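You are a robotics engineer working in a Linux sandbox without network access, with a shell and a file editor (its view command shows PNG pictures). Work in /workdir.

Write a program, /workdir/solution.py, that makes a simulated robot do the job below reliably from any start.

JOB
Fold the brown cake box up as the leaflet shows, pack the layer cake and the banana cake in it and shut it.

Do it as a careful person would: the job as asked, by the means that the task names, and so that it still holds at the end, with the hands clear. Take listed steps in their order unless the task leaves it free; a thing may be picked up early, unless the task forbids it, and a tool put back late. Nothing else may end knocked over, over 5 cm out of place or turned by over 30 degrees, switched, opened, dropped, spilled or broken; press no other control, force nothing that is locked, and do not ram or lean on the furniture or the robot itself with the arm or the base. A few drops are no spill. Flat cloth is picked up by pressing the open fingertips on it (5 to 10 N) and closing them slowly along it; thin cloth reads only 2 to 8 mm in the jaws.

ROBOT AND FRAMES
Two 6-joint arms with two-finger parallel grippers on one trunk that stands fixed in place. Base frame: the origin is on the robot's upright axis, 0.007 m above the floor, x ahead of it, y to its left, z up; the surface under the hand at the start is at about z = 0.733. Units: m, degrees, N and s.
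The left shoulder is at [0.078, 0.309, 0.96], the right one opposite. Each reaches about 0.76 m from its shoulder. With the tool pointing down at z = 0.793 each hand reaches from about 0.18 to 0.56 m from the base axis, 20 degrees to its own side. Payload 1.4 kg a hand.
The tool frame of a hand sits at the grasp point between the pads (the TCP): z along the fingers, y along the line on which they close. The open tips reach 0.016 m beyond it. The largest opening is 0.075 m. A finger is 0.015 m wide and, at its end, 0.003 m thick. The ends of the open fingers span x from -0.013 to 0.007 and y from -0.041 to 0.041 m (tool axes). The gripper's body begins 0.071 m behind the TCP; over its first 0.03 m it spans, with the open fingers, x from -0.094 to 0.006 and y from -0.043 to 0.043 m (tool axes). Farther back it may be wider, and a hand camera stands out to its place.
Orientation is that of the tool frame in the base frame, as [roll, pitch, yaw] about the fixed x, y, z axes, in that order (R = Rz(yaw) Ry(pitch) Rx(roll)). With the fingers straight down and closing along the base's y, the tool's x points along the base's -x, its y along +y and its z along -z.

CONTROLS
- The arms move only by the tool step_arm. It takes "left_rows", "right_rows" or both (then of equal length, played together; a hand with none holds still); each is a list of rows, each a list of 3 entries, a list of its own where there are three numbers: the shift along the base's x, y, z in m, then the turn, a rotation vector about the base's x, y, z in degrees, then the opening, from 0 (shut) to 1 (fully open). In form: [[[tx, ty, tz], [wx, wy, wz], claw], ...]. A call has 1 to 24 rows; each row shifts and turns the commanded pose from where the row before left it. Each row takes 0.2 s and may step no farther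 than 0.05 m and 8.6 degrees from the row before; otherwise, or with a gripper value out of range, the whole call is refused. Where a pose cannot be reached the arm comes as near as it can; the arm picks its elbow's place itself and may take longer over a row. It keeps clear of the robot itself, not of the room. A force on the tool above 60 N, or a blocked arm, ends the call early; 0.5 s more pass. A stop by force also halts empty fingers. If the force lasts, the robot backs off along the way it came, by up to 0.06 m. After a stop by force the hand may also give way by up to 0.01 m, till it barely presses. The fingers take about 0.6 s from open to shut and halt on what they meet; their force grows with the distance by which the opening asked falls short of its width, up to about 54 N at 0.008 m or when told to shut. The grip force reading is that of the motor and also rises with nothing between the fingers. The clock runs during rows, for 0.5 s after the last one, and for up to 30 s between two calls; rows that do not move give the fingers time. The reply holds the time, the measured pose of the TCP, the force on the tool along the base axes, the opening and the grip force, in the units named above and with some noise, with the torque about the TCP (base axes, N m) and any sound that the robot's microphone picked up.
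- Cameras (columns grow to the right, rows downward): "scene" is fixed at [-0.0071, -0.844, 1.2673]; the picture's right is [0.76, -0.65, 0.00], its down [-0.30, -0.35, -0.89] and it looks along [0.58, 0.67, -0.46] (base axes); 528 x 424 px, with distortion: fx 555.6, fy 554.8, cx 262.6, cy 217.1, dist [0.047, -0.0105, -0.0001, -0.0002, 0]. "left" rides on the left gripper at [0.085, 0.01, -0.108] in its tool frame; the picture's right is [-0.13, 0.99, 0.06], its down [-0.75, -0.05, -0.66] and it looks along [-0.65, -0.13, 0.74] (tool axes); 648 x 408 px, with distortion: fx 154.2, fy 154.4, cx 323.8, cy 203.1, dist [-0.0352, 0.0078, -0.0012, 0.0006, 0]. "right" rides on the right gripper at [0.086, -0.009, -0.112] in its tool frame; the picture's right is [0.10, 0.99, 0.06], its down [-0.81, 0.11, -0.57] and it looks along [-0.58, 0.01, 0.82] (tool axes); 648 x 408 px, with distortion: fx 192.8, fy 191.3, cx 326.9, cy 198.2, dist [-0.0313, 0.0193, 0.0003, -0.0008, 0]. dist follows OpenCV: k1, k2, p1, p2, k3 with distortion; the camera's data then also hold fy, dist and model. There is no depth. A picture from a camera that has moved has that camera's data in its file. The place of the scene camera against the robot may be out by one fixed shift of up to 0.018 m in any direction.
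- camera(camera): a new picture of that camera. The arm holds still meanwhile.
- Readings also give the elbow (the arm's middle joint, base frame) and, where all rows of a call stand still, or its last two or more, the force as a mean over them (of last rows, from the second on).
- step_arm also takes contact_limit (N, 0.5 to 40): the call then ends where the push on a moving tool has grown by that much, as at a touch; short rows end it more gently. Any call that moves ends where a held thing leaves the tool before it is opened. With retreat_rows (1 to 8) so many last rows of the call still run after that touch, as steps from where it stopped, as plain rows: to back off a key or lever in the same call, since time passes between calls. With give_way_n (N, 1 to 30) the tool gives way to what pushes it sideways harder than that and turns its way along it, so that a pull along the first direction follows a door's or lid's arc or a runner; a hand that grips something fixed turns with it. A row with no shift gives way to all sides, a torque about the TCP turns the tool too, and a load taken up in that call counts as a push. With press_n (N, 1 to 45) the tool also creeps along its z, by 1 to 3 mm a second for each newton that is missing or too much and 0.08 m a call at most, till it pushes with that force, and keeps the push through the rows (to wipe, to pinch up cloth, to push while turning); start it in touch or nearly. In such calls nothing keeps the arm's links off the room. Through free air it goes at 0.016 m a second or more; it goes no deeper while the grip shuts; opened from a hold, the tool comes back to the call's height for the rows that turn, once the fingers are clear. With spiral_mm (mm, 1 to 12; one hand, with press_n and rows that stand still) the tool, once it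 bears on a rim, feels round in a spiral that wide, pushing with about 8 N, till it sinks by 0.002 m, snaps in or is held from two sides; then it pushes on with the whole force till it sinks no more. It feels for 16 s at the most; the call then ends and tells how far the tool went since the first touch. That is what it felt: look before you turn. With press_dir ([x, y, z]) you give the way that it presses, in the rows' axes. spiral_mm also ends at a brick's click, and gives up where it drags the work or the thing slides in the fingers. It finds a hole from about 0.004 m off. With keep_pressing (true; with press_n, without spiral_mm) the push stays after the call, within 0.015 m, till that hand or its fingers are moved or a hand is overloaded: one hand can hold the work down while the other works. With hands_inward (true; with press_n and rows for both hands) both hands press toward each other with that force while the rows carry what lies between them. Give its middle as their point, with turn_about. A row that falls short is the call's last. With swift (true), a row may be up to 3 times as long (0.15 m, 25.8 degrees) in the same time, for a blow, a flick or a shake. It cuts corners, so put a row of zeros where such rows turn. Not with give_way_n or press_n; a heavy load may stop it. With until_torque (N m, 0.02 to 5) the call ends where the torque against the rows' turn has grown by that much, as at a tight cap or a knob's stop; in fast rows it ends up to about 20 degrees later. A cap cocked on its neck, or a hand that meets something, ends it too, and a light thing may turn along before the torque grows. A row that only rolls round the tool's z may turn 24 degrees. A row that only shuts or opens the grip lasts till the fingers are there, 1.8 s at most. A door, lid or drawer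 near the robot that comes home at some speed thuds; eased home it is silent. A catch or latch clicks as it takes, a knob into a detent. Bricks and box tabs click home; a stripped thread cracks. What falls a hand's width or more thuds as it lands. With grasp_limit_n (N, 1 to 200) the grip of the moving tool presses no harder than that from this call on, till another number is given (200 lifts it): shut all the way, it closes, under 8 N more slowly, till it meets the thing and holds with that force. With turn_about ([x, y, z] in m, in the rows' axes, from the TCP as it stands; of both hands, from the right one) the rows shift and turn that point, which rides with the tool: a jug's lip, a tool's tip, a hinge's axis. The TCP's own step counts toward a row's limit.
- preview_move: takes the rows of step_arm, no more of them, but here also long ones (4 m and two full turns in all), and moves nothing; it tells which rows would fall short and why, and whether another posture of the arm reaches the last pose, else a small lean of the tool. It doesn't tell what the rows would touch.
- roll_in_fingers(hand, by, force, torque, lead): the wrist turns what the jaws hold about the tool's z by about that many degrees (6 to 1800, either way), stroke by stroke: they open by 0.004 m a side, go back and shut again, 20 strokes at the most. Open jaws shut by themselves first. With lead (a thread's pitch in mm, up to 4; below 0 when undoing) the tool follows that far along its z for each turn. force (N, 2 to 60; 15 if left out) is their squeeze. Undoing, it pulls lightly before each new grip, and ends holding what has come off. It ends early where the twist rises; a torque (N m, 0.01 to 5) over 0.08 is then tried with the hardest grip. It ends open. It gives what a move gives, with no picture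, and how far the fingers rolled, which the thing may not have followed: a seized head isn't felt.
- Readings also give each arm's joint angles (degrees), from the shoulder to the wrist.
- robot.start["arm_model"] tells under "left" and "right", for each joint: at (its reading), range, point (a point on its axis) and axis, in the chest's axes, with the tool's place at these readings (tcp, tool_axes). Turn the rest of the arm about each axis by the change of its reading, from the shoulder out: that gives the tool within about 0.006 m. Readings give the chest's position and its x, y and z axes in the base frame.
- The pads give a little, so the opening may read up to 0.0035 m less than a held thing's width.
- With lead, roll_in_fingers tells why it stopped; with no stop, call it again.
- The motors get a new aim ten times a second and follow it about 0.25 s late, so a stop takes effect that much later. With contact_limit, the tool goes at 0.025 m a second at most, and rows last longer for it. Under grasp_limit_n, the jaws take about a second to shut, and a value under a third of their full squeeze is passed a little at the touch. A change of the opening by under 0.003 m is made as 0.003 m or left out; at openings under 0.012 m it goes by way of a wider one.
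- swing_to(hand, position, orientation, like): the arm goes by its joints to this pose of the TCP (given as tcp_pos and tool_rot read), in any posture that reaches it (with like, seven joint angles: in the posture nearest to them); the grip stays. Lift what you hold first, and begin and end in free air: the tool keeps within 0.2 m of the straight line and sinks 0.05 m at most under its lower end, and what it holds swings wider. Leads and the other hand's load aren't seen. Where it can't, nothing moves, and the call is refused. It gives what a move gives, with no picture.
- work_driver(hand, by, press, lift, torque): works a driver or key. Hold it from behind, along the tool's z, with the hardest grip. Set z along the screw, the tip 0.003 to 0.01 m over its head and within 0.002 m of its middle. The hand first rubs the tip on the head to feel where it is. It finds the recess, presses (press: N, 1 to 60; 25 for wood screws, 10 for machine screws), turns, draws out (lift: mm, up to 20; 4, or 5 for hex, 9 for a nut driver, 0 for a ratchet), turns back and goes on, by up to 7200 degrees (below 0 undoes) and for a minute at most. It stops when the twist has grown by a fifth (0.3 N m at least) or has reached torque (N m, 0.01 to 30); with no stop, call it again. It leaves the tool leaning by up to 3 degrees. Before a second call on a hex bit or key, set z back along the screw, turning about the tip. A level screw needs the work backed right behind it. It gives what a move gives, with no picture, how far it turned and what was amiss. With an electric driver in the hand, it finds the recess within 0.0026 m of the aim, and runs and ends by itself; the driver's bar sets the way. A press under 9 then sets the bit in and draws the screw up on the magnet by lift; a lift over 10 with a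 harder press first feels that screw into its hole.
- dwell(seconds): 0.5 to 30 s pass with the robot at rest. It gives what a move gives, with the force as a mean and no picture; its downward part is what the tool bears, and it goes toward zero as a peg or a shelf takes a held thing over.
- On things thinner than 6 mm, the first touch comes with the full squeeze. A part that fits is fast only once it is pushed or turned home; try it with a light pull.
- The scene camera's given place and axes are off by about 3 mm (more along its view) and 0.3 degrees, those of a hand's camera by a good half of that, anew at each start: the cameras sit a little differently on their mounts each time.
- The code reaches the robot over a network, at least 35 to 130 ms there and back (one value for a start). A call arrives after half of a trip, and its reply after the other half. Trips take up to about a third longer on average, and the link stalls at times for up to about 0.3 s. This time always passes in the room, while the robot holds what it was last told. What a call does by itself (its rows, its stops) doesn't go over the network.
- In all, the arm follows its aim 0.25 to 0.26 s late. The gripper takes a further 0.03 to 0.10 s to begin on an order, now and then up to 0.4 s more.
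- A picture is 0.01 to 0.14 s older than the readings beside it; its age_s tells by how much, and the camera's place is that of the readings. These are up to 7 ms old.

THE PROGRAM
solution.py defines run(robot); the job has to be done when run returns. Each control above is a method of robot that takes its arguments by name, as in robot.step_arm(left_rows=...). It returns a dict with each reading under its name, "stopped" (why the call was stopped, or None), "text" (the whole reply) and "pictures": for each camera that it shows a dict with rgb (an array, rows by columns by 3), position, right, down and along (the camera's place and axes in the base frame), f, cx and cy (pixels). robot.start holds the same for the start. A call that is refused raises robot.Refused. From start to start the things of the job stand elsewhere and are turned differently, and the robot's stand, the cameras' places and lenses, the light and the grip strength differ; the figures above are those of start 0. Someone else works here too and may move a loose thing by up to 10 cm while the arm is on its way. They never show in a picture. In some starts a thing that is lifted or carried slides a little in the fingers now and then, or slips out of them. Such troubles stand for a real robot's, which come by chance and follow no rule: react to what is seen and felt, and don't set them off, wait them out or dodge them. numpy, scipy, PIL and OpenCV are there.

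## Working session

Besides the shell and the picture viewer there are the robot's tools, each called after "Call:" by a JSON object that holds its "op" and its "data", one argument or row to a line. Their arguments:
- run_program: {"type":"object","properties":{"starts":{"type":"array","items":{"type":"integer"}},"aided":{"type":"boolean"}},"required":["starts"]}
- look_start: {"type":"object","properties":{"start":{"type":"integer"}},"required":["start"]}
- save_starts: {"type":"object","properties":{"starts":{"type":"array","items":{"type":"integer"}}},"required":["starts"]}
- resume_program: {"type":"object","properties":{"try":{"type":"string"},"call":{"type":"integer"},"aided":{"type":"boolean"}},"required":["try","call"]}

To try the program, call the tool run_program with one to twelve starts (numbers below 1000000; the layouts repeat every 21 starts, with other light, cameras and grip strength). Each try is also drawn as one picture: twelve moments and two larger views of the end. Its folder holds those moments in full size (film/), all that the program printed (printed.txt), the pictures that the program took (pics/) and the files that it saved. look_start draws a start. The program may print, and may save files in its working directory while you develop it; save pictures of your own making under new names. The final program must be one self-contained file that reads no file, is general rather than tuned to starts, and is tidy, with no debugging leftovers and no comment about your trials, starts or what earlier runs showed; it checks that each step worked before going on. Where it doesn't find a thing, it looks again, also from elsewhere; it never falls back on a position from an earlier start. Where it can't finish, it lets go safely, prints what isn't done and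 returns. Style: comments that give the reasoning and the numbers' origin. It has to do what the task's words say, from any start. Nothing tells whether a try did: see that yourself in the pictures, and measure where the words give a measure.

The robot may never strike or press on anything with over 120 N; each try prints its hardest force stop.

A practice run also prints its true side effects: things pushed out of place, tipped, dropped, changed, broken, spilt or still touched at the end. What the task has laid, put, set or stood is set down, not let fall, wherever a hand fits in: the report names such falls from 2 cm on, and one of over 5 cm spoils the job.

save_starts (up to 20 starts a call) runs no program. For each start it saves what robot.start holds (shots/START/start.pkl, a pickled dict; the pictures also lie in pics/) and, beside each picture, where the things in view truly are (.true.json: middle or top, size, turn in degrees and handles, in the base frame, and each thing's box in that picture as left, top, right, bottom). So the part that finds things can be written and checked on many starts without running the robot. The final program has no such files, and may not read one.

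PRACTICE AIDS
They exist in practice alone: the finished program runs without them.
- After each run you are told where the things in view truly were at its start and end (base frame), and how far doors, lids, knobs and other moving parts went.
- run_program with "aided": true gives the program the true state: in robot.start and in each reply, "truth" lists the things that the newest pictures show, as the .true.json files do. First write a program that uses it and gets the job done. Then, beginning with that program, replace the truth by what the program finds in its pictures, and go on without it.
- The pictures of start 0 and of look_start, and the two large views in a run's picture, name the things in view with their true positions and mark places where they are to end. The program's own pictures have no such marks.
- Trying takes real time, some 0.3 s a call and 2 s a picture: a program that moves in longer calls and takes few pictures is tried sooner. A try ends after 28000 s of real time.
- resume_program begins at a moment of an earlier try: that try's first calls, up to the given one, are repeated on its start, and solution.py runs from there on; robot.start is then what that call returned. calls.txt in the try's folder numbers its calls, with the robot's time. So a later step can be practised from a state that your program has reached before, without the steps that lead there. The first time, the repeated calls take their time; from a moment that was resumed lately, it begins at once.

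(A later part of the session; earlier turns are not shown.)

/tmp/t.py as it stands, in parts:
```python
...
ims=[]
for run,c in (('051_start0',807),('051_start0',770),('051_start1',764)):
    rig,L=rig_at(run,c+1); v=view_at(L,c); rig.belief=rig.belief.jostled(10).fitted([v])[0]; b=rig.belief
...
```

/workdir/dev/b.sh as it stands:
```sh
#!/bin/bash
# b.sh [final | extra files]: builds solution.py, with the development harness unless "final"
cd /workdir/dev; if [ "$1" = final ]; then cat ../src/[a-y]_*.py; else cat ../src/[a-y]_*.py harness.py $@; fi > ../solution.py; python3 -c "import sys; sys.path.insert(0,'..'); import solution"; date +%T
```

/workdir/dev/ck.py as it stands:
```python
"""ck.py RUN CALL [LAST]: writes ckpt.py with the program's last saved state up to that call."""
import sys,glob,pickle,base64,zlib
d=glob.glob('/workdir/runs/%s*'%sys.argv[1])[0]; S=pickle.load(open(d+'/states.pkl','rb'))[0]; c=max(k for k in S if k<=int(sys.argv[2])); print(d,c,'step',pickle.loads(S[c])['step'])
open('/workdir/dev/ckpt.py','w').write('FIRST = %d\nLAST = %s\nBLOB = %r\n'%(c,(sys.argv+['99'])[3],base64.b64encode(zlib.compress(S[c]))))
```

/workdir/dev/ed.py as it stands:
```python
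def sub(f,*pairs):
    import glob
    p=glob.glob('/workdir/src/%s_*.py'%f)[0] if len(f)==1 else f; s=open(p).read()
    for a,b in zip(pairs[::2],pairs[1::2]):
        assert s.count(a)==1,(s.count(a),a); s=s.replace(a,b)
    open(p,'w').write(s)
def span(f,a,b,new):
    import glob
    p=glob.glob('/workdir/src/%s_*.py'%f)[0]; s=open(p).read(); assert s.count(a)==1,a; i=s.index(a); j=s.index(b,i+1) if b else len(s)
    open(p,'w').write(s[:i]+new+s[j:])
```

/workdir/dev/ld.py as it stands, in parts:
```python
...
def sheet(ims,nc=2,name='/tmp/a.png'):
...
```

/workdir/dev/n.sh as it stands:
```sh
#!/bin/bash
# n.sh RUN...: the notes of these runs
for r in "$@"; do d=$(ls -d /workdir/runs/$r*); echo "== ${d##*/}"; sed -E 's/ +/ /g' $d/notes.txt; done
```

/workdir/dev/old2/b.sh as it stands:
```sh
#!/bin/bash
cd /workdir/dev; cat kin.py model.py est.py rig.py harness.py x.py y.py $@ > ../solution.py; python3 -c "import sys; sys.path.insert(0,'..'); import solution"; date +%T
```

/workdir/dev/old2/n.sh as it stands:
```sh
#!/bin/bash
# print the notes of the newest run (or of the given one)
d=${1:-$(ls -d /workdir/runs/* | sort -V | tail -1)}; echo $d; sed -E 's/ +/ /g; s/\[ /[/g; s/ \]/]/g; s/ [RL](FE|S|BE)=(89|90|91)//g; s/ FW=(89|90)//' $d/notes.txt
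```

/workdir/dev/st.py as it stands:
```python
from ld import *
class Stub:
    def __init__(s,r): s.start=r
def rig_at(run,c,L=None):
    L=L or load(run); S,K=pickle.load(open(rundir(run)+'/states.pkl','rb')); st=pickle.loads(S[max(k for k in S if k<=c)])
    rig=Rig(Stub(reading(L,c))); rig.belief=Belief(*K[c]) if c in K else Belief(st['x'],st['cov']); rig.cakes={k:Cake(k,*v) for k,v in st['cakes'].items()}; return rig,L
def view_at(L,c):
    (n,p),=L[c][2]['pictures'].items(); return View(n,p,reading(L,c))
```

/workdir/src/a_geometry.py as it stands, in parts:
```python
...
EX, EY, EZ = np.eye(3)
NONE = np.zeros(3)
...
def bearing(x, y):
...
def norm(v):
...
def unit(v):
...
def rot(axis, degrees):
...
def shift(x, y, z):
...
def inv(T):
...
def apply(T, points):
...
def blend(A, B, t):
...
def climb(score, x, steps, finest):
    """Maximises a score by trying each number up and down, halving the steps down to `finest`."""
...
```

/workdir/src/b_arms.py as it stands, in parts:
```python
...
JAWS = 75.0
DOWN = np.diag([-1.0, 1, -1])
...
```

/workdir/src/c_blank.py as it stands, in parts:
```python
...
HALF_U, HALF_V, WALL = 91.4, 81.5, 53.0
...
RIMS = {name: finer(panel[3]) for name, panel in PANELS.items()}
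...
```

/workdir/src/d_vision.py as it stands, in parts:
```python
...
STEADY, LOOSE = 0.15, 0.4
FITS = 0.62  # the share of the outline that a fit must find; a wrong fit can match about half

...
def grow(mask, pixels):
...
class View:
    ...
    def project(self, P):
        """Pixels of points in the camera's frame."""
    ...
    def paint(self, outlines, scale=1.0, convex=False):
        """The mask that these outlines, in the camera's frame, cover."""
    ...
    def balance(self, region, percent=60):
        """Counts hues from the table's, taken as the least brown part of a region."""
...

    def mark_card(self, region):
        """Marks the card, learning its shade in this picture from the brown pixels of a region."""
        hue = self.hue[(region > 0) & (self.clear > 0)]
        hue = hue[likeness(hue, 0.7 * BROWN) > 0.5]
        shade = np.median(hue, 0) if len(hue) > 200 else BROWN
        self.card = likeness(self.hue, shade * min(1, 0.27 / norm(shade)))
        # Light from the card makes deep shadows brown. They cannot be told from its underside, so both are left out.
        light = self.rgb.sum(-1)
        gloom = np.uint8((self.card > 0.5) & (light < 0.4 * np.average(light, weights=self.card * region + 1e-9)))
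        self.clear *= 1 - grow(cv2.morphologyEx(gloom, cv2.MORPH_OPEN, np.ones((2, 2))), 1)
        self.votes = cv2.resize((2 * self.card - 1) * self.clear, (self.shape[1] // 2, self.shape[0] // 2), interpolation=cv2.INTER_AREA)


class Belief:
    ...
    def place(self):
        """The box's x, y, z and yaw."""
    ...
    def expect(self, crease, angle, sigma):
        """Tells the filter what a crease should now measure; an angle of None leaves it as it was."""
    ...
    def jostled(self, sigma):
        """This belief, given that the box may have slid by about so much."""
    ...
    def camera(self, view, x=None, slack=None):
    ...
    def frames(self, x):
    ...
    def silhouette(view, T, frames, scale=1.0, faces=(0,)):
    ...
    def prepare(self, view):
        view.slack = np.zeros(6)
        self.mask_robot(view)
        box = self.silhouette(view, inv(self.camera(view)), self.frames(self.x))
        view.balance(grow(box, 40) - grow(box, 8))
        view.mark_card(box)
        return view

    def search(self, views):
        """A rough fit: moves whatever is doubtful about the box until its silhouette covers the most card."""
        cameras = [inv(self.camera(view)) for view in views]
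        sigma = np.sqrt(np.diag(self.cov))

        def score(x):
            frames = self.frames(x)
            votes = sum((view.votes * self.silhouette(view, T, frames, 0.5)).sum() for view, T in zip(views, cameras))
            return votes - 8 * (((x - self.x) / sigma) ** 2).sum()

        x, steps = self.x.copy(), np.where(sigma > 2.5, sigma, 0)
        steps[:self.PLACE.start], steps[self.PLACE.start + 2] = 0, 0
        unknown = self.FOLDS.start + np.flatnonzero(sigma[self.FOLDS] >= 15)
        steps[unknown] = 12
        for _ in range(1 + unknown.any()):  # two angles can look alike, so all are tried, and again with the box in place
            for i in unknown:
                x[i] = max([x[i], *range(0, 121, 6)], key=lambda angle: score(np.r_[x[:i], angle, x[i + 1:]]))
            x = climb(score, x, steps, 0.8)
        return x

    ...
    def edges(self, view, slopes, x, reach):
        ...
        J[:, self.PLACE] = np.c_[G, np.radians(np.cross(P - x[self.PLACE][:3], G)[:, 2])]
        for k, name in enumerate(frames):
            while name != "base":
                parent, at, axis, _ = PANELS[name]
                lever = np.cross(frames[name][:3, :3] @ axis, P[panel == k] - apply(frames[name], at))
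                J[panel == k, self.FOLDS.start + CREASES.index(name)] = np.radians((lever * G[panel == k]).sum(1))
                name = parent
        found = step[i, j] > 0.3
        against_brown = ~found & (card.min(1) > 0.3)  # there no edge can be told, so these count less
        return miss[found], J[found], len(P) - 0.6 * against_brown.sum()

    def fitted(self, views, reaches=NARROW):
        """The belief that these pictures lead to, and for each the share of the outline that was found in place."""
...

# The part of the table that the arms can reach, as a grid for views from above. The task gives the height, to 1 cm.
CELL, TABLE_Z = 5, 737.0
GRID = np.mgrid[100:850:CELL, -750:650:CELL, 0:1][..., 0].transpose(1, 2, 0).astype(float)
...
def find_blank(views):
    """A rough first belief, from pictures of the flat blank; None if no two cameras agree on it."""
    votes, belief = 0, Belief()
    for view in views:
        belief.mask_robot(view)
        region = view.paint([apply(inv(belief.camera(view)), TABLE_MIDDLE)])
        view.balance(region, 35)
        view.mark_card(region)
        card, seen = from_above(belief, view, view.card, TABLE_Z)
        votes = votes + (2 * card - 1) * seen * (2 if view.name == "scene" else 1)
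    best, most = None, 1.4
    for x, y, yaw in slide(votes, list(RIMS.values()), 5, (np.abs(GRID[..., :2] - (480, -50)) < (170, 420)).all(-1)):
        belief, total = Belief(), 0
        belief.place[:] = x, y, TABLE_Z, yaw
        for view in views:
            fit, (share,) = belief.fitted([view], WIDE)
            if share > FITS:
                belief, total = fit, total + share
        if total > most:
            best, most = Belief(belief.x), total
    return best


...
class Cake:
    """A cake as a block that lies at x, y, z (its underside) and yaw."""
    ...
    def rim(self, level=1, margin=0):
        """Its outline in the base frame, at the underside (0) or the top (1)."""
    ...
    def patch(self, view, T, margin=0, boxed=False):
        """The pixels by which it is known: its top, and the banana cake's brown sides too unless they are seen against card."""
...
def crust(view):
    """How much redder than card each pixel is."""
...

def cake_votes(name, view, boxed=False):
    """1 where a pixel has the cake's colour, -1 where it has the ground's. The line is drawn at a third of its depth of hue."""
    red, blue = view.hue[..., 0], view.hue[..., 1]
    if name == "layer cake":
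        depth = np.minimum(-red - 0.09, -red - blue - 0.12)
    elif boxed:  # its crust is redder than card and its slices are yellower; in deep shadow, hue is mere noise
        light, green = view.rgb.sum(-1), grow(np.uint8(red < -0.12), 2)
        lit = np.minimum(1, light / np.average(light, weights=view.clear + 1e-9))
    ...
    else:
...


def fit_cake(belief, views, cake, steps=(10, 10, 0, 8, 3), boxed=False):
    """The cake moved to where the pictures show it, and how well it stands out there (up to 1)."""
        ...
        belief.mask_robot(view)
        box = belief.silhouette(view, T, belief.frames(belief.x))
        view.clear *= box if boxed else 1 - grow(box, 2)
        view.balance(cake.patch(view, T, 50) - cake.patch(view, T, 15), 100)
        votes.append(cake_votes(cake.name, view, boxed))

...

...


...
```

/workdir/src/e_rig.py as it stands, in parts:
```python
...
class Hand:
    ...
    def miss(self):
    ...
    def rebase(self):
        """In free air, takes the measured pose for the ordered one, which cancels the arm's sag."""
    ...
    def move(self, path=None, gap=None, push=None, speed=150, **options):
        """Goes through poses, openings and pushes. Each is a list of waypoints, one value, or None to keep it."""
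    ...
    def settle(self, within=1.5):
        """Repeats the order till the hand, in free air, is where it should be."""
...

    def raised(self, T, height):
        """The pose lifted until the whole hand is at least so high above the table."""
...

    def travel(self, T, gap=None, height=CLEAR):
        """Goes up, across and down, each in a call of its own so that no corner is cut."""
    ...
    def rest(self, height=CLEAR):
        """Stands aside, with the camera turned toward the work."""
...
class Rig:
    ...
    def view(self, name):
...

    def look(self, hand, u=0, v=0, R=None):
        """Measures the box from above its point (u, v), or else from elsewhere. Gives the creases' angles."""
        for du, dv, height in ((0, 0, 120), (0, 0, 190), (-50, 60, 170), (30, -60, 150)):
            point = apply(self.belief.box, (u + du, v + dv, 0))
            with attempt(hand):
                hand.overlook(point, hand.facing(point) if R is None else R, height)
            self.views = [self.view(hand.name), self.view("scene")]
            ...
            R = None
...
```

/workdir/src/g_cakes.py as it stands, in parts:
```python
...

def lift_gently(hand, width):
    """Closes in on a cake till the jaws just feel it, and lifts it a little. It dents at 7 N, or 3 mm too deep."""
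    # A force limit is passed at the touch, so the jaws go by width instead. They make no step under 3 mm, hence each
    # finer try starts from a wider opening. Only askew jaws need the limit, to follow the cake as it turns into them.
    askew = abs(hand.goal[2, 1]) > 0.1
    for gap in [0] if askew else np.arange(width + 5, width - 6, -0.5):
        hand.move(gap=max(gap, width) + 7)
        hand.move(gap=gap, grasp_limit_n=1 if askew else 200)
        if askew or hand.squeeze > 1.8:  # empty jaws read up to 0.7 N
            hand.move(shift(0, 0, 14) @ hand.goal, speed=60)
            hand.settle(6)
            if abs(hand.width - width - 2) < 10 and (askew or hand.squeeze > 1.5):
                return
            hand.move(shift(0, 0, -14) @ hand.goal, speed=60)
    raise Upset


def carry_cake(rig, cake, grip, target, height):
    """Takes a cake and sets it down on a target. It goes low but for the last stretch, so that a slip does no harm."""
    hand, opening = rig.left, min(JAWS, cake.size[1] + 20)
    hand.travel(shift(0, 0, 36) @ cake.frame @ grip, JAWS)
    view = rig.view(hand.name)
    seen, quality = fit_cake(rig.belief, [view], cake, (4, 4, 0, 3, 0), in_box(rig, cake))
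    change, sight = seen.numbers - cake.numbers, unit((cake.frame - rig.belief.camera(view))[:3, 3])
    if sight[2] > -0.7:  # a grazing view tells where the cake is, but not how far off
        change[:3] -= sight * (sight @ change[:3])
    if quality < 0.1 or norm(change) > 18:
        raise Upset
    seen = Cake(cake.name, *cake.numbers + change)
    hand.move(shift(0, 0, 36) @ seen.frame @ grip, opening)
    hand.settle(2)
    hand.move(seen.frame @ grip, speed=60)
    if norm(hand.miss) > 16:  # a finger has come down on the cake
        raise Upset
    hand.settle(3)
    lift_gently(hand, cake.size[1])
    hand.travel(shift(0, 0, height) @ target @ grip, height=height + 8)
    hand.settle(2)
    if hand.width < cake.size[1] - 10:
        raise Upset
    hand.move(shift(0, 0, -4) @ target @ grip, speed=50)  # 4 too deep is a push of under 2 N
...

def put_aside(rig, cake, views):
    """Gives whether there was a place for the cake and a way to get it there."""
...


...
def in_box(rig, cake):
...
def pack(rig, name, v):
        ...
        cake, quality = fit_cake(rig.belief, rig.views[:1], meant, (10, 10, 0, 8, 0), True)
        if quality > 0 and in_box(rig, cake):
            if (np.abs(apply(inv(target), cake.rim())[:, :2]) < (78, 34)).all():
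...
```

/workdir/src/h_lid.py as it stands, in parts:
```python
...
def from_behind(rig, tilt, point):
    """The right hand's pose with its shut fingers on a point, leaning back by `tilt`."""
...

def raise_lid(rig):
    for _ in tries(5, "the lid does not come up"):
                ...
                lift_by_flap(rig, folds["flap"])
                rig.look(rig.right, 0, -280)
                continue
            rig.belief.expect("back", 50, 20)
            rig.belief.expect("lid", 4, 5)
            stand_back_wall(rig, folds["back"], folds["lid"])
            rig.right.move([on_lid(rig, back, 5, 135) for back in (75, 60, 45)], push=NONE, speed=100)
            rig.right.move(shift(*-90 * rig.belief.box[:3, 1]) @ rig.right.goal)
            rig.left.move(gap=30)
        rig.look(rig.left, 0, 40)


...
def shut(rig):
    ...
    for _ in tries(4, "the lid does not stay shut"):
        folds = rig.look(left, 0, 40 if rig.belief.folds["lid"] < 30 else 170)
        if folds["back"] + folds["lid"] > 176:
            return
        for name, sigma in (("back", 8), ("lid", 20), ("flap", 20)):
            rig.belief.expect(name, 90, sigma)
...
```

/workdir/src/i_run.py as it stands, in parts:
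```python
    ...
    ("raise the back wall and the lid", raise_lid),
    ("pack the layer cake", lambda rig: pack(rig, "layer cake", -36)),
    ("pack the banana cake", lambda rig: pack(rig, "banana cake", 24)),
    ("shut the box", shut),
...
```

View /tmp/a.png

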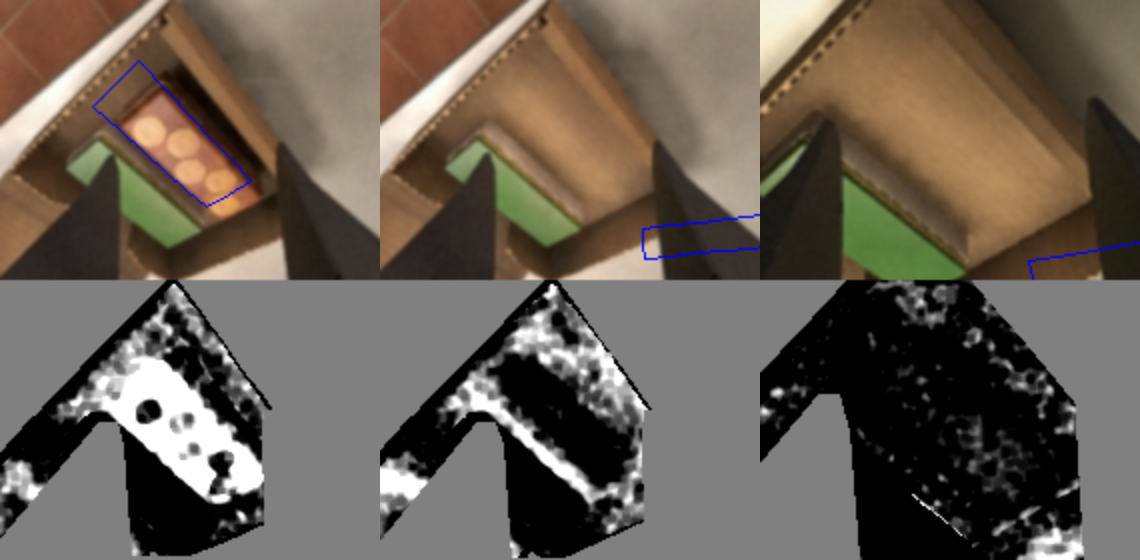

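```bash
cd /workdir/dev; cat > /tmp/e1.py <<'EOF'
from ed import *
span('d', 'def cake_votes', 'def fit_cake', '''def mottled_patch(view):
    """The banana cake against card: its crust is redder and its slices are yellower. In deep shadow, hue is mere noise."""
    light, usable = view.rgb.sum(-1), view.clear * (1 - grow(np.uint8(view.hue[..., 0] < -0.12), 2))
    unlike = np.abs(crust(view)) * np.minimum(1, light / np.average(light, weights=usable + 1e-9)) * usable
    mask = cv2.morphologyEx(np.uint8(unlike > max(0.045, 0.3 * unlike.max())), cv2.MORPH_OPEN, np.ones((2, 2)))
    blobs = cv2.findContours(cv2.morphologyEx(mask, cv2.MORPH_CLOSE, np.ones((5, 5))), cv2.RETR_EXTERNAL, cv2.CHAIN_APPROX_SIMPLE)[0]
    return cv2.fillPoly(0 * mask, [cv2.convexHull(blob) for blob in sorted(blobs, key=cv2.contourArea)[-1:]], 1)


def cake_votes(name, view, boxed=False):
    """1 where a pixel has the cake's colour, -1 where it has the ground's. The line is drawn at a third of its depth of hue."""
    if boxed and name == "banana cake":
        return np.float32((2.0 * mottled_patch(view) - 1) * view.clear)
    red, blue = view.hue[..., 0], view.hue[..., 1]
    depth = np.minimum(-red - 0.09, -red - blue - 0.12) if name == "layer cake" else np.minimum(red - blue - 0.18, red)
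    return np.float32(np.clip(depth / 0.04, -1, 1) * view.clear)


''')
sub('g', 'if quality > 0 and in_box', 'if quality > 0.2 and in_box')
EOF
./py /tmp/e1.py; ./py t_boxed.py 045_start7 047_start4 & ./py t_boxed.py 051_start0 051_start1; wait; ./py ck.py 051_start2 532; ./b.sh ckpt.py
```

```text
045_start7 l0x b0(-6,-30) l77(-2,0) b0x l78(-4,-1) b0(-16,-20) l77(-3,0) b65(3,0) l78(-3,-1) b68(3,-1)
047_start4 l0x b0x l83(1,-1) b0x l85(1,-1) b0x l83(1,0) b22x
051_start0 l0x b0x l65(5,-4) b-63x l68(1,-4) b17x l62(1,-1) b71(-1,1)
051_start1 l0x b0x l83(4,0) b0x l84(6,-1) b0x l83(5,-1) b24x
/workdir/runs/051_start2 530 step 4
15:08:18
```

```bash
cd /workdir/dev; cat > /tmp/e1.py <<'EOF'
from ed import *
sub('d', '''        box = belief.silhouette(view, T, belief.frames(belief.x))
        view.clear *= box if boxed else 1 - grow(box, 2)
''', '''        mouth = view.paint([apply(T @ belief.box, 0.92 * RIMS["base"] + WALL * EZ)])
        view.clear *= mouth if boxed else 1 - grow(belief.silhouette(view, T, belief.frames(belief.x)), 2)
''')
EOF
./py /tmp/e1.py; ./py t_boxed.py 045_start7 047_start4 & ./py t_boxed.py 051_start0 051_start1; wait; ./py ck.py 051_start2 532; ./b.sh ckpt.py
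```

```text
045_start7 l0x b0(-26,-20) l76(-2,0) b0x l78(-4,-1) b0(-26,-20) l77(-3,0) b70(2,-3) l77(-2,-1) b70(2,0)
047_start4 l0x b0x l82(1,-1) b0x l85(1,-1) b0x l82(1,0) b77(4,0)
051_start0 l0x b0x l65(5,-4) b-89x l67(1,-4) b-88x l64(1,-1) b61(-1,-1)
051_start1 l0x b0x l83(4,0) b-91x l84(6,-1) b-92x l81(5,-1) b-89(-18,21)
/workdir/runs/051_start2 530 step 4
15:08:31
```

```bash
cd /workdir/dev; sed -i "s/(('051_start0',807),('051_start0',770),('051_start1',764))/(('051_start1',805),)/; s/^sheet/print(np.percentile(crust(v)[v.clear>0],(1,10,30,50,70,90,99))*100,np.percentile(v.hue[v.clear>0],(1,10,30,50,70,90,99),axis=0).T*100); sheet/" /tmp/t.py; ./py /tmp/t.py
```

```text
[-70.8 -53.1  10.3  12.5  14.5  23.4  29.8] [[-54.5 -43.7   4.9   8.   11.5  21.4  32. ]
 [-33.2 -18.   -3.3   4.1   9.4  14.4  23.5]]
```

View /tmp/a.png

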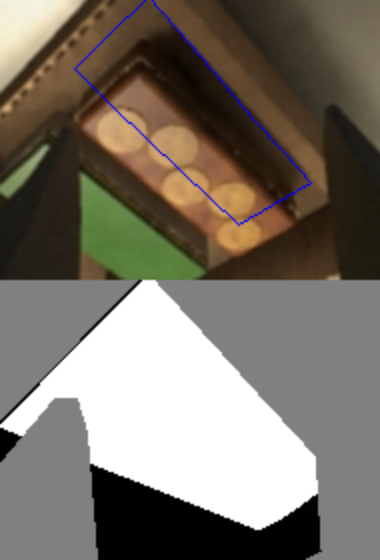

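```bash
cd /workdir/dev; cat > /tmp/e1.py <<'EOF'
from ed import *
sub('d', '''        view.balance(cake.patch(view, T, 50) - cake.patch(view, T, 15), 100)
''', '''        view.balance(mouth if boxed else cake.patch(view, T, 50) - cake.patch(view, T, 15), 100)
''', '''    unlike = np.abs(crust(view)) * np''', '''    unlike = np.abs(crust(view) - np.median(np.r_[crust(view)[usable > 0], 0]))
    unlike *= np''')
EOF
./py /tmp/e1.py; ./py t_boxed.py 045_start7 047_start4 & ./py t_boxed.py 051_start0 051_start1; wait; ./py ck.py 051_start2 532; ./b.sh ckpt.py
```

```text
045_start7 l0x b0(-26,-20) l78(-2,0) b0x l79(-4,-1) b0x l78(-3,0) b62(4,-3) l79(-3,-1) b63(3,0)
047_start4 l0x b0x l83(1,-1) b0x l85(1,-1) b0x l84(1,0) b89(3,0)
051_start0 l0x b0x l66(5,-4) b0x l69(1,-4) b0x l63(1,-1) b77(5,1)
051_start1 l0x b0x l84(4,0) b0x l85(6,-1) b0x l83(5,-1) b25x
/workdir/runs/051_start2 530 step 4
15:08:56
```

Call:
{"op": "resume_program", "data": {
  "try": "051_start2",
  "call": 530,
  "aided": true
}}

```text
start 2: the program ran to its end; ended at 1473 s after 414 calls; force stops 0; side effects: banana cake was let fall 3 cm into its place; picture: runs/053_start2/film.png
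truly, at the start (base frame, m): brown cake box middle [0.519, -0.135, 0.742], turned 161.0 degrees; layer cake middle [0.713, 0.225, 0.757], turned -137.0 degrees; brown cake box inside top [0.518, -0.137, 0.744], turned 161.0 degrees; banana cake middle [0.48, 0.166, 0.757], turned -134.0 degrees; brown cake box lid flap middle [0.417, -0.428, 0.742], turned to 0.0 degrees (shut 90.0, open 0.0); brown cake box right lid wing middle [0.347, -0.302, 0.742], turned to 0.0 degrees (shut 90.0, open 0.0); brown cake box lid middle [0.449, -0.335, 0.742], turned to 0.0 degrees (shut 90.0, open 0.0); brown cake box right back ear middle [0.372, -0.198, 0.742], turned to 0.0 degrees (shut 90.0, open 0.0); brown cake box left lid wing middle [0.55, -0.373, 0.742], turned to 0.0 degrees (shut 90.0, open 0.0); brown cake box back wall middle [0.483, -0.237, 0.742], turned to -0.0 degrees (shut 90.0, open 0.0)
truly, at the end (base frame, m): brown cake box middle [0.501, 0.055, 0.742], turned 180.0 degrees; layer cake middle [0.504, 0.026, 0.76], turned 179.0 degrees; brown cake box inside top [0.501, 0.053, 0.744], turned 180.0 degrees; banana cake middle [0.511, 0.076, 0.76], turned 180.0 degrees; brown cake box lid flap middle [0.5, -0.237, 0.807], turned to 52.0 degrees (shut 90.0, open 0.0); brown cake box wall top middle [0.501, 0.134, 0.796], turned to 79.5 degrees (shut 90.0, open 0.0); brown cake box front wall middle [0.501, 0.137, 0.769], turned to 89.6 degrees (shut 90.0, open 0.0); brown cake box right lid wing middle [0.416, -0.151, 0.79], turned to 96.5 degrees (shut 90.0, open 0.0); brown cake box inner wall middle [0.501, 0.13, 0.771], turned to 99.6 degrees (shut 90.0, open 0.0); brown cake box right side middle [0.41, 0.055, 0.769], turned to 90.7 degrees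 (shut 90.0, open 0.0); brown cake box lid middle [0.5, -0.153, 0.77], turned to 2.9 degrees (shut 90.0, open 0.0); brown cake box left lid wing middle [0.583, -0.152, 0.79], turned to 100.6 degrees (shut 90.0, open 0.0); brown cake box right back ear middle [0.439, -0.023, 0.769], turned to 90.2 degrees (shut 90.0, open 0.0); brown cake box left side middle [0.593, 0.055, 0.769], turned to 88.8 degrees (shut 90.0, open 0.0); brown cake box back wall middle [0.501, -0.053, 0.747], turned to 10.4 degrees (shut 90.0, open 0.0)
truly, parts that move: brown cake box lid flap turns from 90 (shut) to 0 (open) degrees: 0 at the start, 0 to 116.5 on the way, 52 at the end; brown cake box right lid wing turns from 90 (shut) to 0 (open) degrees: 0 at the start, 0 to 162.9 on the way, 96.5 at the end; brown cake box lid turns from 90 (shut) to 0 (open) degrees: 0 at the start, -0.2 to 18.7 on the way, 2.9 at the end; brown cake box right back ear turns from 90 (shut) to 0 (open) degrees: 0 at the start, -55.8 to 154.3 on the way, 90.2 at the end; brown cake box left lid wing turns from 90 (shut) to 0 (open) degrees: 0 at the start, 0 to 169.1 on the way, 100.6 at the end; brown cake box back wall turns from 90 (shut) to 0 (open) degrees: -0 at the start, -0.9 to 40.9 on the way, 10.4 at the end; brown cake box left back ear turns from 90 (shut) to 0 (open) degrees: 0 at the start, -22 to 147.2 on the way, 86.7 at the end; brown cake box right side turns from 90 (shut) to 0 (open) degrees: -0 at the start, -0 to 153.9 on the way, 90.7 at the end
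The box is folded, packed and shut.
```

```bash
cd /workdir/dev; ./n.sh 053 | cut -c1-420
```

```text
== 053_start2
[574] <535 80,90 2,-1,0 FR~84 TO~80 IN~98> hold: push_up: {569 heard: click, click} roll_in: TO=80 IN=99 box414,-16,742,3 #4 done
[589] <579 98,89 2,2,-1 fs~91> <589 99,90 2,1,0> box407,-25,743,-1
[648] <592 100,86 -1,0,1> stroke: fw=17 <606 99,88 -1,0,0> stroke: fw=30 <618 100,86 -3,1,0> LEFT (fw=117) bend: fw=66 <632 100,79 0,1,0> (fw=169) press_over: fw=101 <648 98,87 -2,2,0> 
[661] <651 95,87 1,3,0> <661 91,82 -1,0,0> box455,-2,743,0
[705] <664 99,88 0,2,0> stroke: nw=18 <675 99,88 -1,2,0 nw~23> LEFT (nw=106 box473,0,743,-1) bend: nw=59 <691 91,91 -3,2,1> (nw=163) press_over: nw=97 <705 97,91 -1,1,0> 
[734] <708 90,91 -5,0,0> stroke: FL=19 <721 83,90 -5,1,0> (FL=116 box475,9,743,1) bend: FL=66 box476,16,742,0 <734 86,91 -3,1,0> 
[734] #5 done
[778] hold_front: (LI=16 FL=102) lift_by_flap: LI=3 FL=66 <748 76,69 -1,5,0 FL~73> (LI=19 FL=96) lift_by_flap: LI=6 FL=66 <759 88,84 -3,-1,0 BA~14> push_lid: LI=18 () stand_back_wall: <778 89,83 0,1,0 BA~66> LI=6 #6 done
[816] <781 79,82 -1,1,0 BA~66> <781 lay q0 -102,-219,23> <785 no lay> <790 lay q88 -2,2,0> grip 48.0/45.3 11.7N carry_cake: BA=40 lay477,-17,760,0 <816 88,81 0,1,0 BA~66> <816 lay q76 -4,0,0> #7 done
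[879] <819 78,82 0,0,0 BA~66> <819 ban q0 5,-327,63> <823 no ban> <828 ban q95 -4,4,0> grip 48.8/46.0 3.1N LEFT LEFT carry_cake: box479,9,742,1 lay482,-21,760,0 ban488,29,760,0 <862 84,83 -1,4,0 BA~66> <862 ban q53 39,8,8> <866 ban q84 -1,2,1> UPSET( carry_cake@866) <871 79,82 -3,1,0 BA~66> <871 ban q51 34,3,7> <874 ban q85 0,1,-1> UPSET( carry_cake@874) <879 85,82 -2,3,0 BA~66> <879 ban q85 -1,2,0> #8 done
[941] <882 78,83 0,2,0 BA~66> hold_front: push_lid: () stand_back_wall: push_lid: (BA=18 box502,65,742,-1 lay504,35,760,0 ban511,85,760,0) tuck_flap: <941 72,96 3,0,0 BA~94 LI~85 FL~78> BA=9 LI=2 FL=51 box501,55,742,0 lay504,26,760,0 ban511,76,760,0 #9 done
[944] END cpu 16
```

```bash
cd /workdir/dev; ./py ov.py 053:778s; ./py trb.py 053 left 844 860 | cut -c1-140
```

```text
778 [89. 83.] [480.5  20.8 743.6   0.3] 89 82 98 66 5 67 89 89 90 98 91 90 88 102
844 1 g49 w49 0N 598,273,9 593,225,9 z 3,0,-9 F 2,-1,0 q -5,59,66,32,1,0 lay477,-17,760,-180,0 ban599,246,757,174,0  
845 1 g56 w55 0N 596,277,6 591,222,7 z 3,0,-9 F 1,0,0 q -5,59,66,32,1,0  
846 1 g48 w49 4N 596,274,7 591,225,7 z 3,0,-9 F -1,3,0 q -5,59,66,32,1,0  
847 2 g48 w49 4N 590,274,12 585,225,12 z 3,0,-10 F 0,1,-2 q -6,58,66,35,1,0 ban593,247,761,174,2  
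848 1 g48 w49 3N 600,273,29 595,225,29 z 3,0,-9 F 12,-2,-4 q -5,56,66,34,1,0 ban602,246,778,174,1  
849 2 g48 w49 3N 600,272,85 595,224,85 z 4,0,-9 F -7,1,-4 q -6,53,59,44,1,0 ban604,246,834,174,1  
850 7 g48 w49 3N 473,66,85 474,17,84 z 3,0,-9 F 2,-1,-2 q -34,42,77,41,-11,-34 ban479,39,834,-180,1  
851 1 g48 w49 3N 473,63,86 474,14,85 z 3,0,-9 F -1,1,-2 q -34,43,77,41,-11,-34 ban479,38,835,-179,1  
852 1 g48 w49 3N 475,60,87 475,11,87 z 3,0,-9 F -8,6,-2 q -35,43,76,41,-11,-34 ban482,36,837,-179,1  
853 1 g48 w49 3N 474,61,86 475,12,86 z 3,0,-9 F -2,2,-2 q -34,43,76,41,-10,-34 ban480,35,836,-179,1  
854 8 g48 w49 4N 482,54,36 483,5,37 z 4,0,-9 F 3,-2,-1 q -34,47,81,30,-10,-34 lay482,-21,760,-180,0 ban488,30,787,-179,2 stopped in row 8 (l
855 1 g48 w49 3N 482,54,36 482,5,37 z 4,0,-9 F 2,-1,0 q -35,47,82,29,-10,-34 ban488,30,787,-180,3 stopped in row 1 (left hand): the held thi
856 1 g48 w49 4N 482,55,32 483,6,34 z 4,0,-9 F -1,0,10 q -34,47,82,29,-10,-34 lay482,-21,759,-180,0 ban488,29,786,-180,3  
857 1 g61 w61 0N 482,60,35 483,-1,37 z 4,0,-9 F 0,0,1 q -34,47,82,29,-10,-34 lay482,-21,760,-180,0 ban488,29,760,-179,0  
858 4 g61 w61 0N 473,66,65 474,6,65 z 3,0,-9 F 0,0,-2 q -34,44,79,37,-10,-35  
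859 1 g61 w61 0N 472,66,73 473,5,73 z 3,0,-9 F -2,2,-2 q -35,44,78,39,-10,-35  
```

View /tmp/a.png

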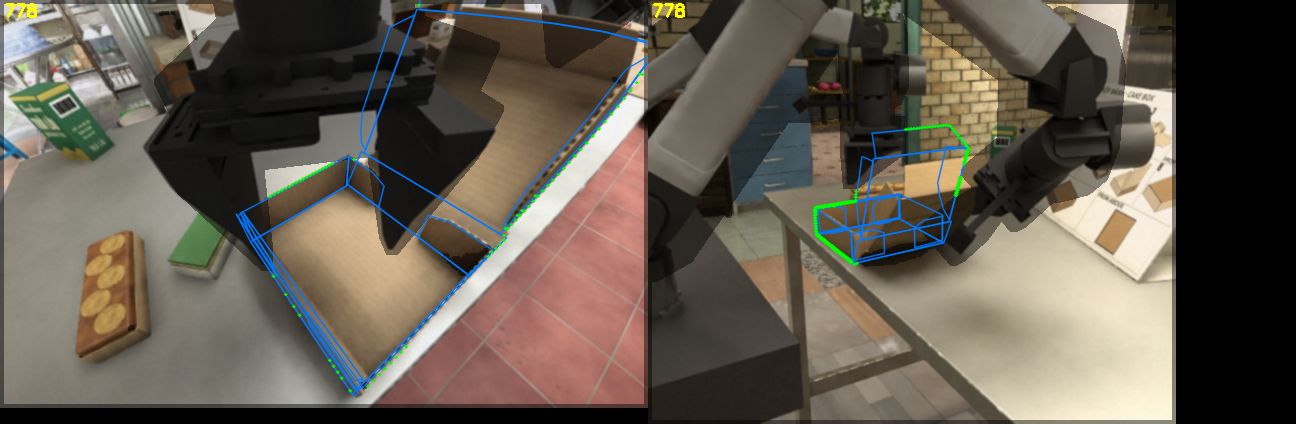

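```bash
cd /workdir/dev; cat > /tmp/t.py <<'EOF'
from st import *
ims=[]
for run,c in (('051_start1',805),('053',861),('053',878)):
    rig,L=rig_at(run,c+1); v=view_at(L,c); rig.belief=rig.belief.jostled(10).fitted([v])[0]; b=rig.belief
    cake=Cake('banana cake',*apply(b.box,(0,24,1.5)),b.place[3],100); r=fit_cake(b,[v],cake,(10,10,0,8,0),True); T=inv(b.camera(v))
    x,y=np.int32(v.project(apply(T,cake.frame[:3,3]))); s=np.s_[max(0,y-60):y+70,x-85:x+85]; im=np.uint8(v.rgb[...,::-1]).copy()
    cv2.polylines(im,[np.int32(v.project(apply(T,r[0].rim())))],True,(255,0,0)); print(r[1])
    ims+=[cv2.resize(np.vstack([im[s],np.uint8(128+127*cake_votes(cake.name,v,True)[s])[...,None].repeat(3,2)]),None,fx=1.6,fy=1.6)]
sheet(ims,3)
EOF
./py /tmp/t.py
```

```text
0.256917
0.48835936
0.85749793
```

View /tmp/a.png

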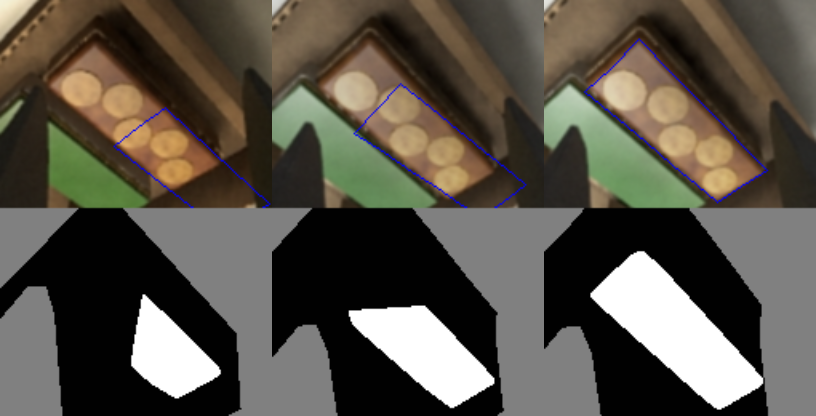

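```bash
cd /workdir/dev; cat > /tmp/e1.py <<'EOF'
from ed import *
sub('d', '''    return cv2.fillPoly(0 * mask, [cv2.convexHull(blob) for blob in sorted(blobs, key=cv2.contourArea)[-1:]], 1)
''', '''    parts = [blob for blob in blobs if cv2.contourArea(blob) >= 0.15 * max(map(cv2.contourArea, blobs))]
    return cv2.fillPoly(0 * mask, [cv2.convexHull(np.vstack(parts))], 1) if parts else mask
''', '''    def mark_card(self, region):
        """Marks the card, learning its shade in this picture from the brown pixels of a region."""
''', '''    def beyond_table(self, camera):
        """The pixels that look at the room behind the table. The lens's distortion does not matter here."""
        rows, columns = np.indices(self.shape)
        rays = np.dstack([columns - self.lens["cx"], rows - self.lens["cy"], 0 * rows + self.lens["f"]]) @ camera[:3, :3].T
        hits = camera[:3, 3] + rays * (TABLE_Z - camera[2, 3]) / np.minimum(rays[..., 2:], -1e-3)
        return (np.abs(hits[..., :2] - (400, -180)) > (380, 580)).any(-1)

    def mark_card(self, region, camera):
        """Marks the card, learning its shade in this picture from the brown pixels of a region."""
''', '''        self.votes = cv2.resize((2 * self.card - 1) * self.clear, (self''', '''        votes = np.minimum(2 * self.card - 1, ~self.beyond_table(camera))  # the room has brown things of its own
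        self.votes = cv2.resize(votes * self.clear, (self''', 'view.mark_card(box)', 'view.mark_card(box, self.camera(view))', 'view.mark_card(region)', 'view.mark_card(region, belief.camera(view))',
'''            for i in unknown:
                x[i] = max([x[i], *range(0, 121, 6)], key=lambda angle: score(np.r_[x[:i], angle, x[i + 1:]]))
            x = climb(score, x, steps, 0.8)
''', '''            angles = [x[unknown], *itertools.product(*[range(0, 121, 6 * len(unknown)) for _ in unknown])]
            guesses = np.tile(x, (len(angles), 1))
            guesses[:, unknown] = angles
            x = climb(score, max(guesses, key=score), steps, 0.8)
''', '''CELL, TABLE_Z = 5, 737.0''', '''CELL = 5''', ''' The task gives the height, to 1 cm.
''', '\n', '''FITS = 0.62''', '''TABLE_Z = 737.0  # about the task's figure; the fit finds the true height
FITS = 0.62''')
sub('e', '''    def raised(self, T, height):''', '''    def lower(self, T):
        """Sinks to a pose in stages, each making up for the last one's miss. Gives whether nothing held it up."""
        start, stages = self.goal, 1 + int(norm((T - self.goal)[:3, 3]) / 12)
        for stage in range(stages):
            self.rebase()
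            self.move(blend(start, T, (stage + 1) / stages), speed=35)
            if stage and self.miss[2] < -9:  # the first stage may only take up the joints' play
                return False
        return True

    def raised(self, T, height):''', '''    def look(self, hand, u=0, v=0, R=None):
        """Measures the box from above its point (u, v), or else from elsewhere. Gives the creases' angles."""
        for du, dv, height in ((0, 0, 120), (0, 0, 190), (-50, 60, 170), (30, -60, 150)):
''', '''    def look(self, hand, u=0, v=0, R=None, height=120):
        """Measures the box from above its point (u, v), or else from elsewhere. Gives the creases' angles."""
        for du, dv, dz in ((0, 0, 0), (0, 0, 70), (-50, 60, 50), (30, -60, 30)):
''', 'else R, height)', 'else R, height + dz)')
span('g', 'def lift_gently', 'def put_aside', '''def lift_gently(hand, width):
    """Closes in on a cake till the jaws just feel it, and lifts it a little. It dents at 7 N, or 3 mm too deep."""
    # A force limit is passed at the touch, so the jaws go by width instead. They make no step under 3 mm, hence each
    # finer try starts from a wider opening. Only askew jaws need the limit, to follow the cake as it turns into them.
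    askew = abs(hand.goal[2, 1]) > 0.1
    for gap in [0] if askew else np.arange(width + 5, width - 6, -0.5):
        hand.move(gap=max(gap, width) + 7)
        hand.move(gap=gap, grasp_limit_n=1 if askew else 200)
        if askew or hand.squeeze > 1.8:  # empty jaws read up to 0.7 N
            hand.move(shift(0, 0, 14) @ hand.goal, speed=60)
            hand.settle(9)
            if abs(hand.width - width - 2) < 10 and (askew or hand.squeeze > 1.5):
                return
            hand.move(shift(0, 0, -14) @ hand.goal, speed=60)
    raise Upset


def pick_up(rig, cake, grip):
    """Takes a last look from just above the cake, in case it has been moved, and lifts it. Gives where it lay."""
    hand = rig.left
    hand.travel(shift(0, 0, 36) @ cake.frame @ grip, JAWS)
    view = rig.view(hand.name)
    seen, quality = fit_cake(rig.belief, [view], cake, (4, 4, 0, 3, 0), in_box(rig, cake))
    change, sight = seen.numbers - cake.numbers, unit((cake.frame - rig.belief.camera(view))[:3, 3])
    if sight[2] > -0.7:  # a grazing view tells where the cake is, but not how far off
        change[:3] -= sight * (sight @ change[:3])
    if quality < 0.1 or norm(change) > 18:
        raise Upset
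    frame = Cake(cake.name, *cake.numbers + change).frame
    hand.move(shift(0, 0, 36) @ frame @ grip, min(JAWS, cake.size[1] + (18 if in_box(rig, cake) else 26)))
    if not hand.lower(frame @ grip):
        raise Upset
    lift_gently(hand, cake.size[1])
    return frame


def carry_cake(rig, cake, grip, target, height):
    """Takes a cake to a target at this height and sets it down; or back where it lay, if something is in the way."""
    hand, home = rig.left, pick_up(rig, cake, grip)
    for frame in (target, home):
        hand.travel(shift(0, 0, height) @ frame @ grip, height=height + 8)
        if hand.width < cake.size[1] - 10:
            break
        if hand.lower(frame @ grip):
            hand.move(push=-2 * EZ)  # so that it bears on the ground before the jaws open
            hand.move(gap=hand.width + 10, push=NONE, grasp_limit_n=200)
            hand.move(shift(0, 0, 60) @ hand.goal, speed=80)
            rig.cakes[cake.name] = Cake(cake.name, *frame[:3, 3], bearing(*frame[:2, 0]), cake.numbers[4])
            return
    raise Upset


''')
sub('i', '"layer cake", -36', '"layer cake", -37', '"banana cake", 24', '"banana cake", 28')
sub('h', '''                rig.look(rig.right, 0, -280)
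''', '''                rig.look(rig.right, 0, -280)
''', '''            rig.belief.expect("back", 50, 20)
            rig.belief.expect("lid", 4, 5)
''', '''            rig.belief.expect("back", 42, 15)
            rig.belief.expect("lid", 6, 3)
''', '''            rig.left.move(gap=30)
        rig.look(rig.left, 0, 40)
''', '''            rig.left.move(gap=30)
        look_at_lid(rig)
''', '''def raise_lid(rig):''', '''def look_at_lid(rig):
    """The lid's angle shows by where its end is over the table, so the right hand looks from high above that."""
    rig.left.rest()
    rig.right.move(rig.right.raised(rig.right.goal, 240))
    folds = rig.look(rig.right, 40, -170, rot(EY, -10) @ DOWN, 270)
    rig.right.travel(from_behind(rig, 30, (-40, -420, 150)), height=240)
    return folds


def raise_lid(rig):''', '''        folds = rig.look(left, 0, 40 if rig.belief.folds["lid"] < 30 else 170)
''', '''        folds = look_at_lid(rig)
''', '(("back", 8), ("lid", 20), ("flap", 20))', '(("back", 15), ("lid", 20), ("flap", 14))')
EOF
./py /tmp/e1.py; ./py t_boxed.py 045_start7 047_start4 053 & ./py t_boxed.py 051_start0 051_start1; wait; ./py t_err.py "" 053 051_start2 051_start1 051_start0 | cut -c1-400; ./b.sh; ./py mock.py 2
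```

```text
051_start0 l0x b0x l71(1,-5) b0x l70(1,-4) b0x l68(0,-3) b86(4,0)
051_start1 l0x b0x l84(4,0) b0x l85(6,-1) b0x l83(5,-1) b89(2,-1)
045_start7 l0x b0(-26,-20) l77(-2,-1) b0x l79(-4,-1) b0x l79(-2,0) b61(2,-3) l79(-3,0) b62(5,0)
047_start4 l0x b0x l81(1,-2) b0x l82(0,-2) b0x l84(1,0) b89(4,0)
053 l0x b0x l71(-4,0) b0x l73(-4,0) b0x l76(-2,-1) b84(0,-1) l76(-2,0) b87(1,-1) l75(-3,0) b85(1,-1)
053 n27 e2.8 a2.6 sh[90. 85.] 535(79) e2 f90-6 | 675(99) e2 nw18+5 | 708(90) e5 nbe90+0 | 721(82) e5 f19+1 | 748(75) e5 b0+0
051_start2 n33 e2.0 a6.2 sh[91. 91.] 195(66) e1 nfe-0+0 | 320(63) e1 nbe-30+0 | 340(80) e1 nbe-30+29 | 534(82) e2 f90-6
051_start1 n49 e1.5 a14.3 sh[94. 94.] 236(98) e1 ffe-11+11 | 299(98) e0 nbe-21+22 | 382(100) e2 t2+5 | 395(100) e2 t4+9 | 655(64) e3 f68-62 | 669(59) e2 f67-49
051_start0 n48 e2.0 a2.0 sh[90. 92.] 158(95) e2 ns21+5 | 247(71) e1 fs66+0 | 259(71) e2 fs86+1 | 458(94) e3 t8+5 | 513(95) e5 fs89+0 | 611(96) e1 nw26+5 | 662(96) e1 f16+4
15:36:48
The box is folded, packed and shut.
2 732 128 4 cpu 10
```

```bash
cd /workdir/dev; ./py ov.py 051_start2:320 051_start0:259
```

```text
320 [64. 91.] [ 417.4 -229.8  743.6   -0.1] 0 0 0 0 0 0 89 -29 -1 0 89 -11 -12 0
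259 [71. 96.] [ 407.4 -236.2  739.2   -0.3] 0 0 0 0 0 0 62 -1 -1 0 86 -1 -13 0
```

View /tmp/a.png

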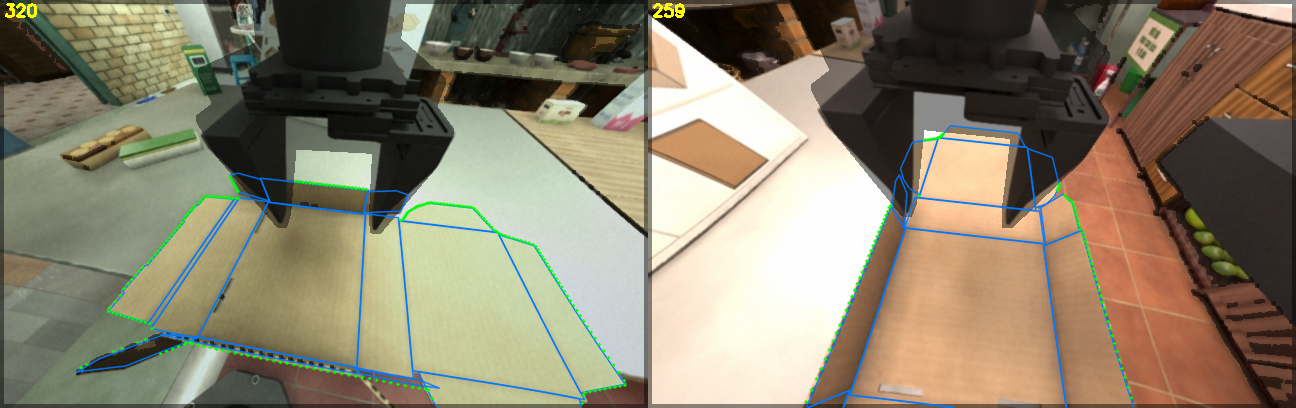

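```bash
cd /workdir/dev; cat > /tmp/e1.py <<'EOF'
from ed import *
sub('d', '''        against_brown = ~found & (card.min(1) > 0.3)  # there no edge can be told, so these count less
        return miss[found], J[found], len(P) - 0.6 * against_brown.sum()
''', '''        # Against a brown floor or under tinted light, hue fails. That is no fault of the fit if some edge is there.
        sharp = (np.abs(offsets[6 + contrast.argmax(1)]) < 2) & (contrast.max(1) > 15)
        return miss[found], J[found], len(P) - np.maximum(0.8 * sharp, 0.5 * (card.min(1) > 0.3))[~found].sum()
''')
EOF
./py /tmp/e1.py; ./py t_err.py "" 051_start2 051_start1 | cut -c1-300; ./py ck.py 053 760;  ./b.sh ckpt.py
```

```text
051_start2 n33 e2.0 a6.2 sh[92. 94.] 195(69) e1 nfe-0+0 | 320(65) e1 nbe-30+0 | 340(87) e1 nbe-30+29 | 534(82) e2 f90-6
051_start1 n49 e1.5 a14.3 sh[95. 95.] 236(98) e1 ffe-11+11 | 299(99) e0 nbe-21+22 | 382(100) e2 t2+5 | 395(100) e2 t4+9 | 655(65) e3 f68-62 | 669(60) e2 f67-49
/workdir/runs/053_start2 756 step 6
15:38:46
```

```bash
cd /workdir/dev; cat ov2.py | cut -c1-200 | tail -8; ./py ov2.py 051_start2:320 051_start2:195
```

```text
    def tr(fr,ev,arg):
        if fr.f_code.co_name=='edges' and ev=='return': loc.update(fr.f_locals)
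    sys.setprofile(tr); b.edges(v,b.camera_slopes(v),b.x,3); sys.setprofile(None)
    px=loc['px']; x0,y0=np.maximum(px.min(0)-12,0).astype(int); x1,y1=(px.max(0)+12).astype(int)
    im=v.lens['rgb'][y0:y1,x0:x1,::-1]; s=min(680/im.shape[1],480/im.shape[0]); im=cv2.resize(im,None,fx=s,fy=s,interpolation=cv2.INTER_CUBIC)
    for p,m,f in zip(px,loc['miss'],loc['found']): cv2.circle(im,tuple(np.int32(16*((p-(x0,y0)+.5)*s-.5))),16,(0,0,255) if not f else (0,255,0) if abs(m)<1.5 else (255,255,0) if m<0 else (255,0,255),-
    ims.append(im if k else im[::-1,::-1])
sheet(ims)
320 [66. 94.] [ 417.4 -229.8  743.6   -0.1] 0 0 0 0 0 0 89 -29 -1 0 89 -11 -12 0
195 [69. 95.] [ 423.1 -227.9  743.6   -0.2] 0 0 0 0 0 0 61 -1 -1 0 0 0 0 0
```

View /tmp/a.png

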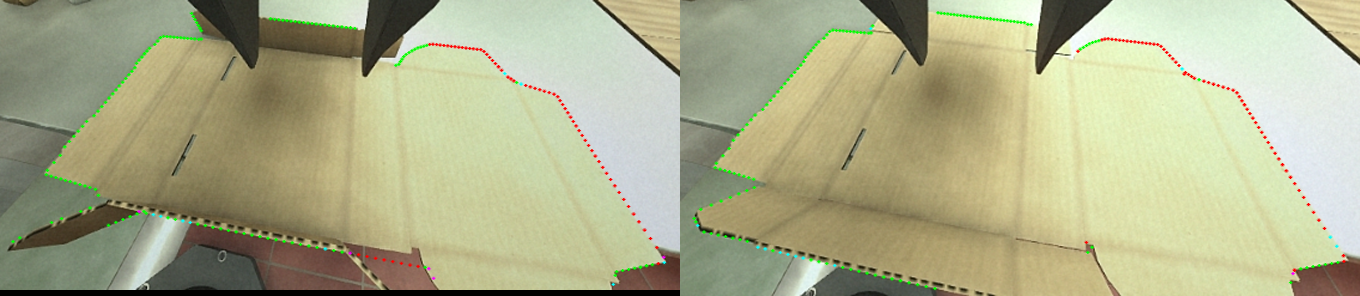

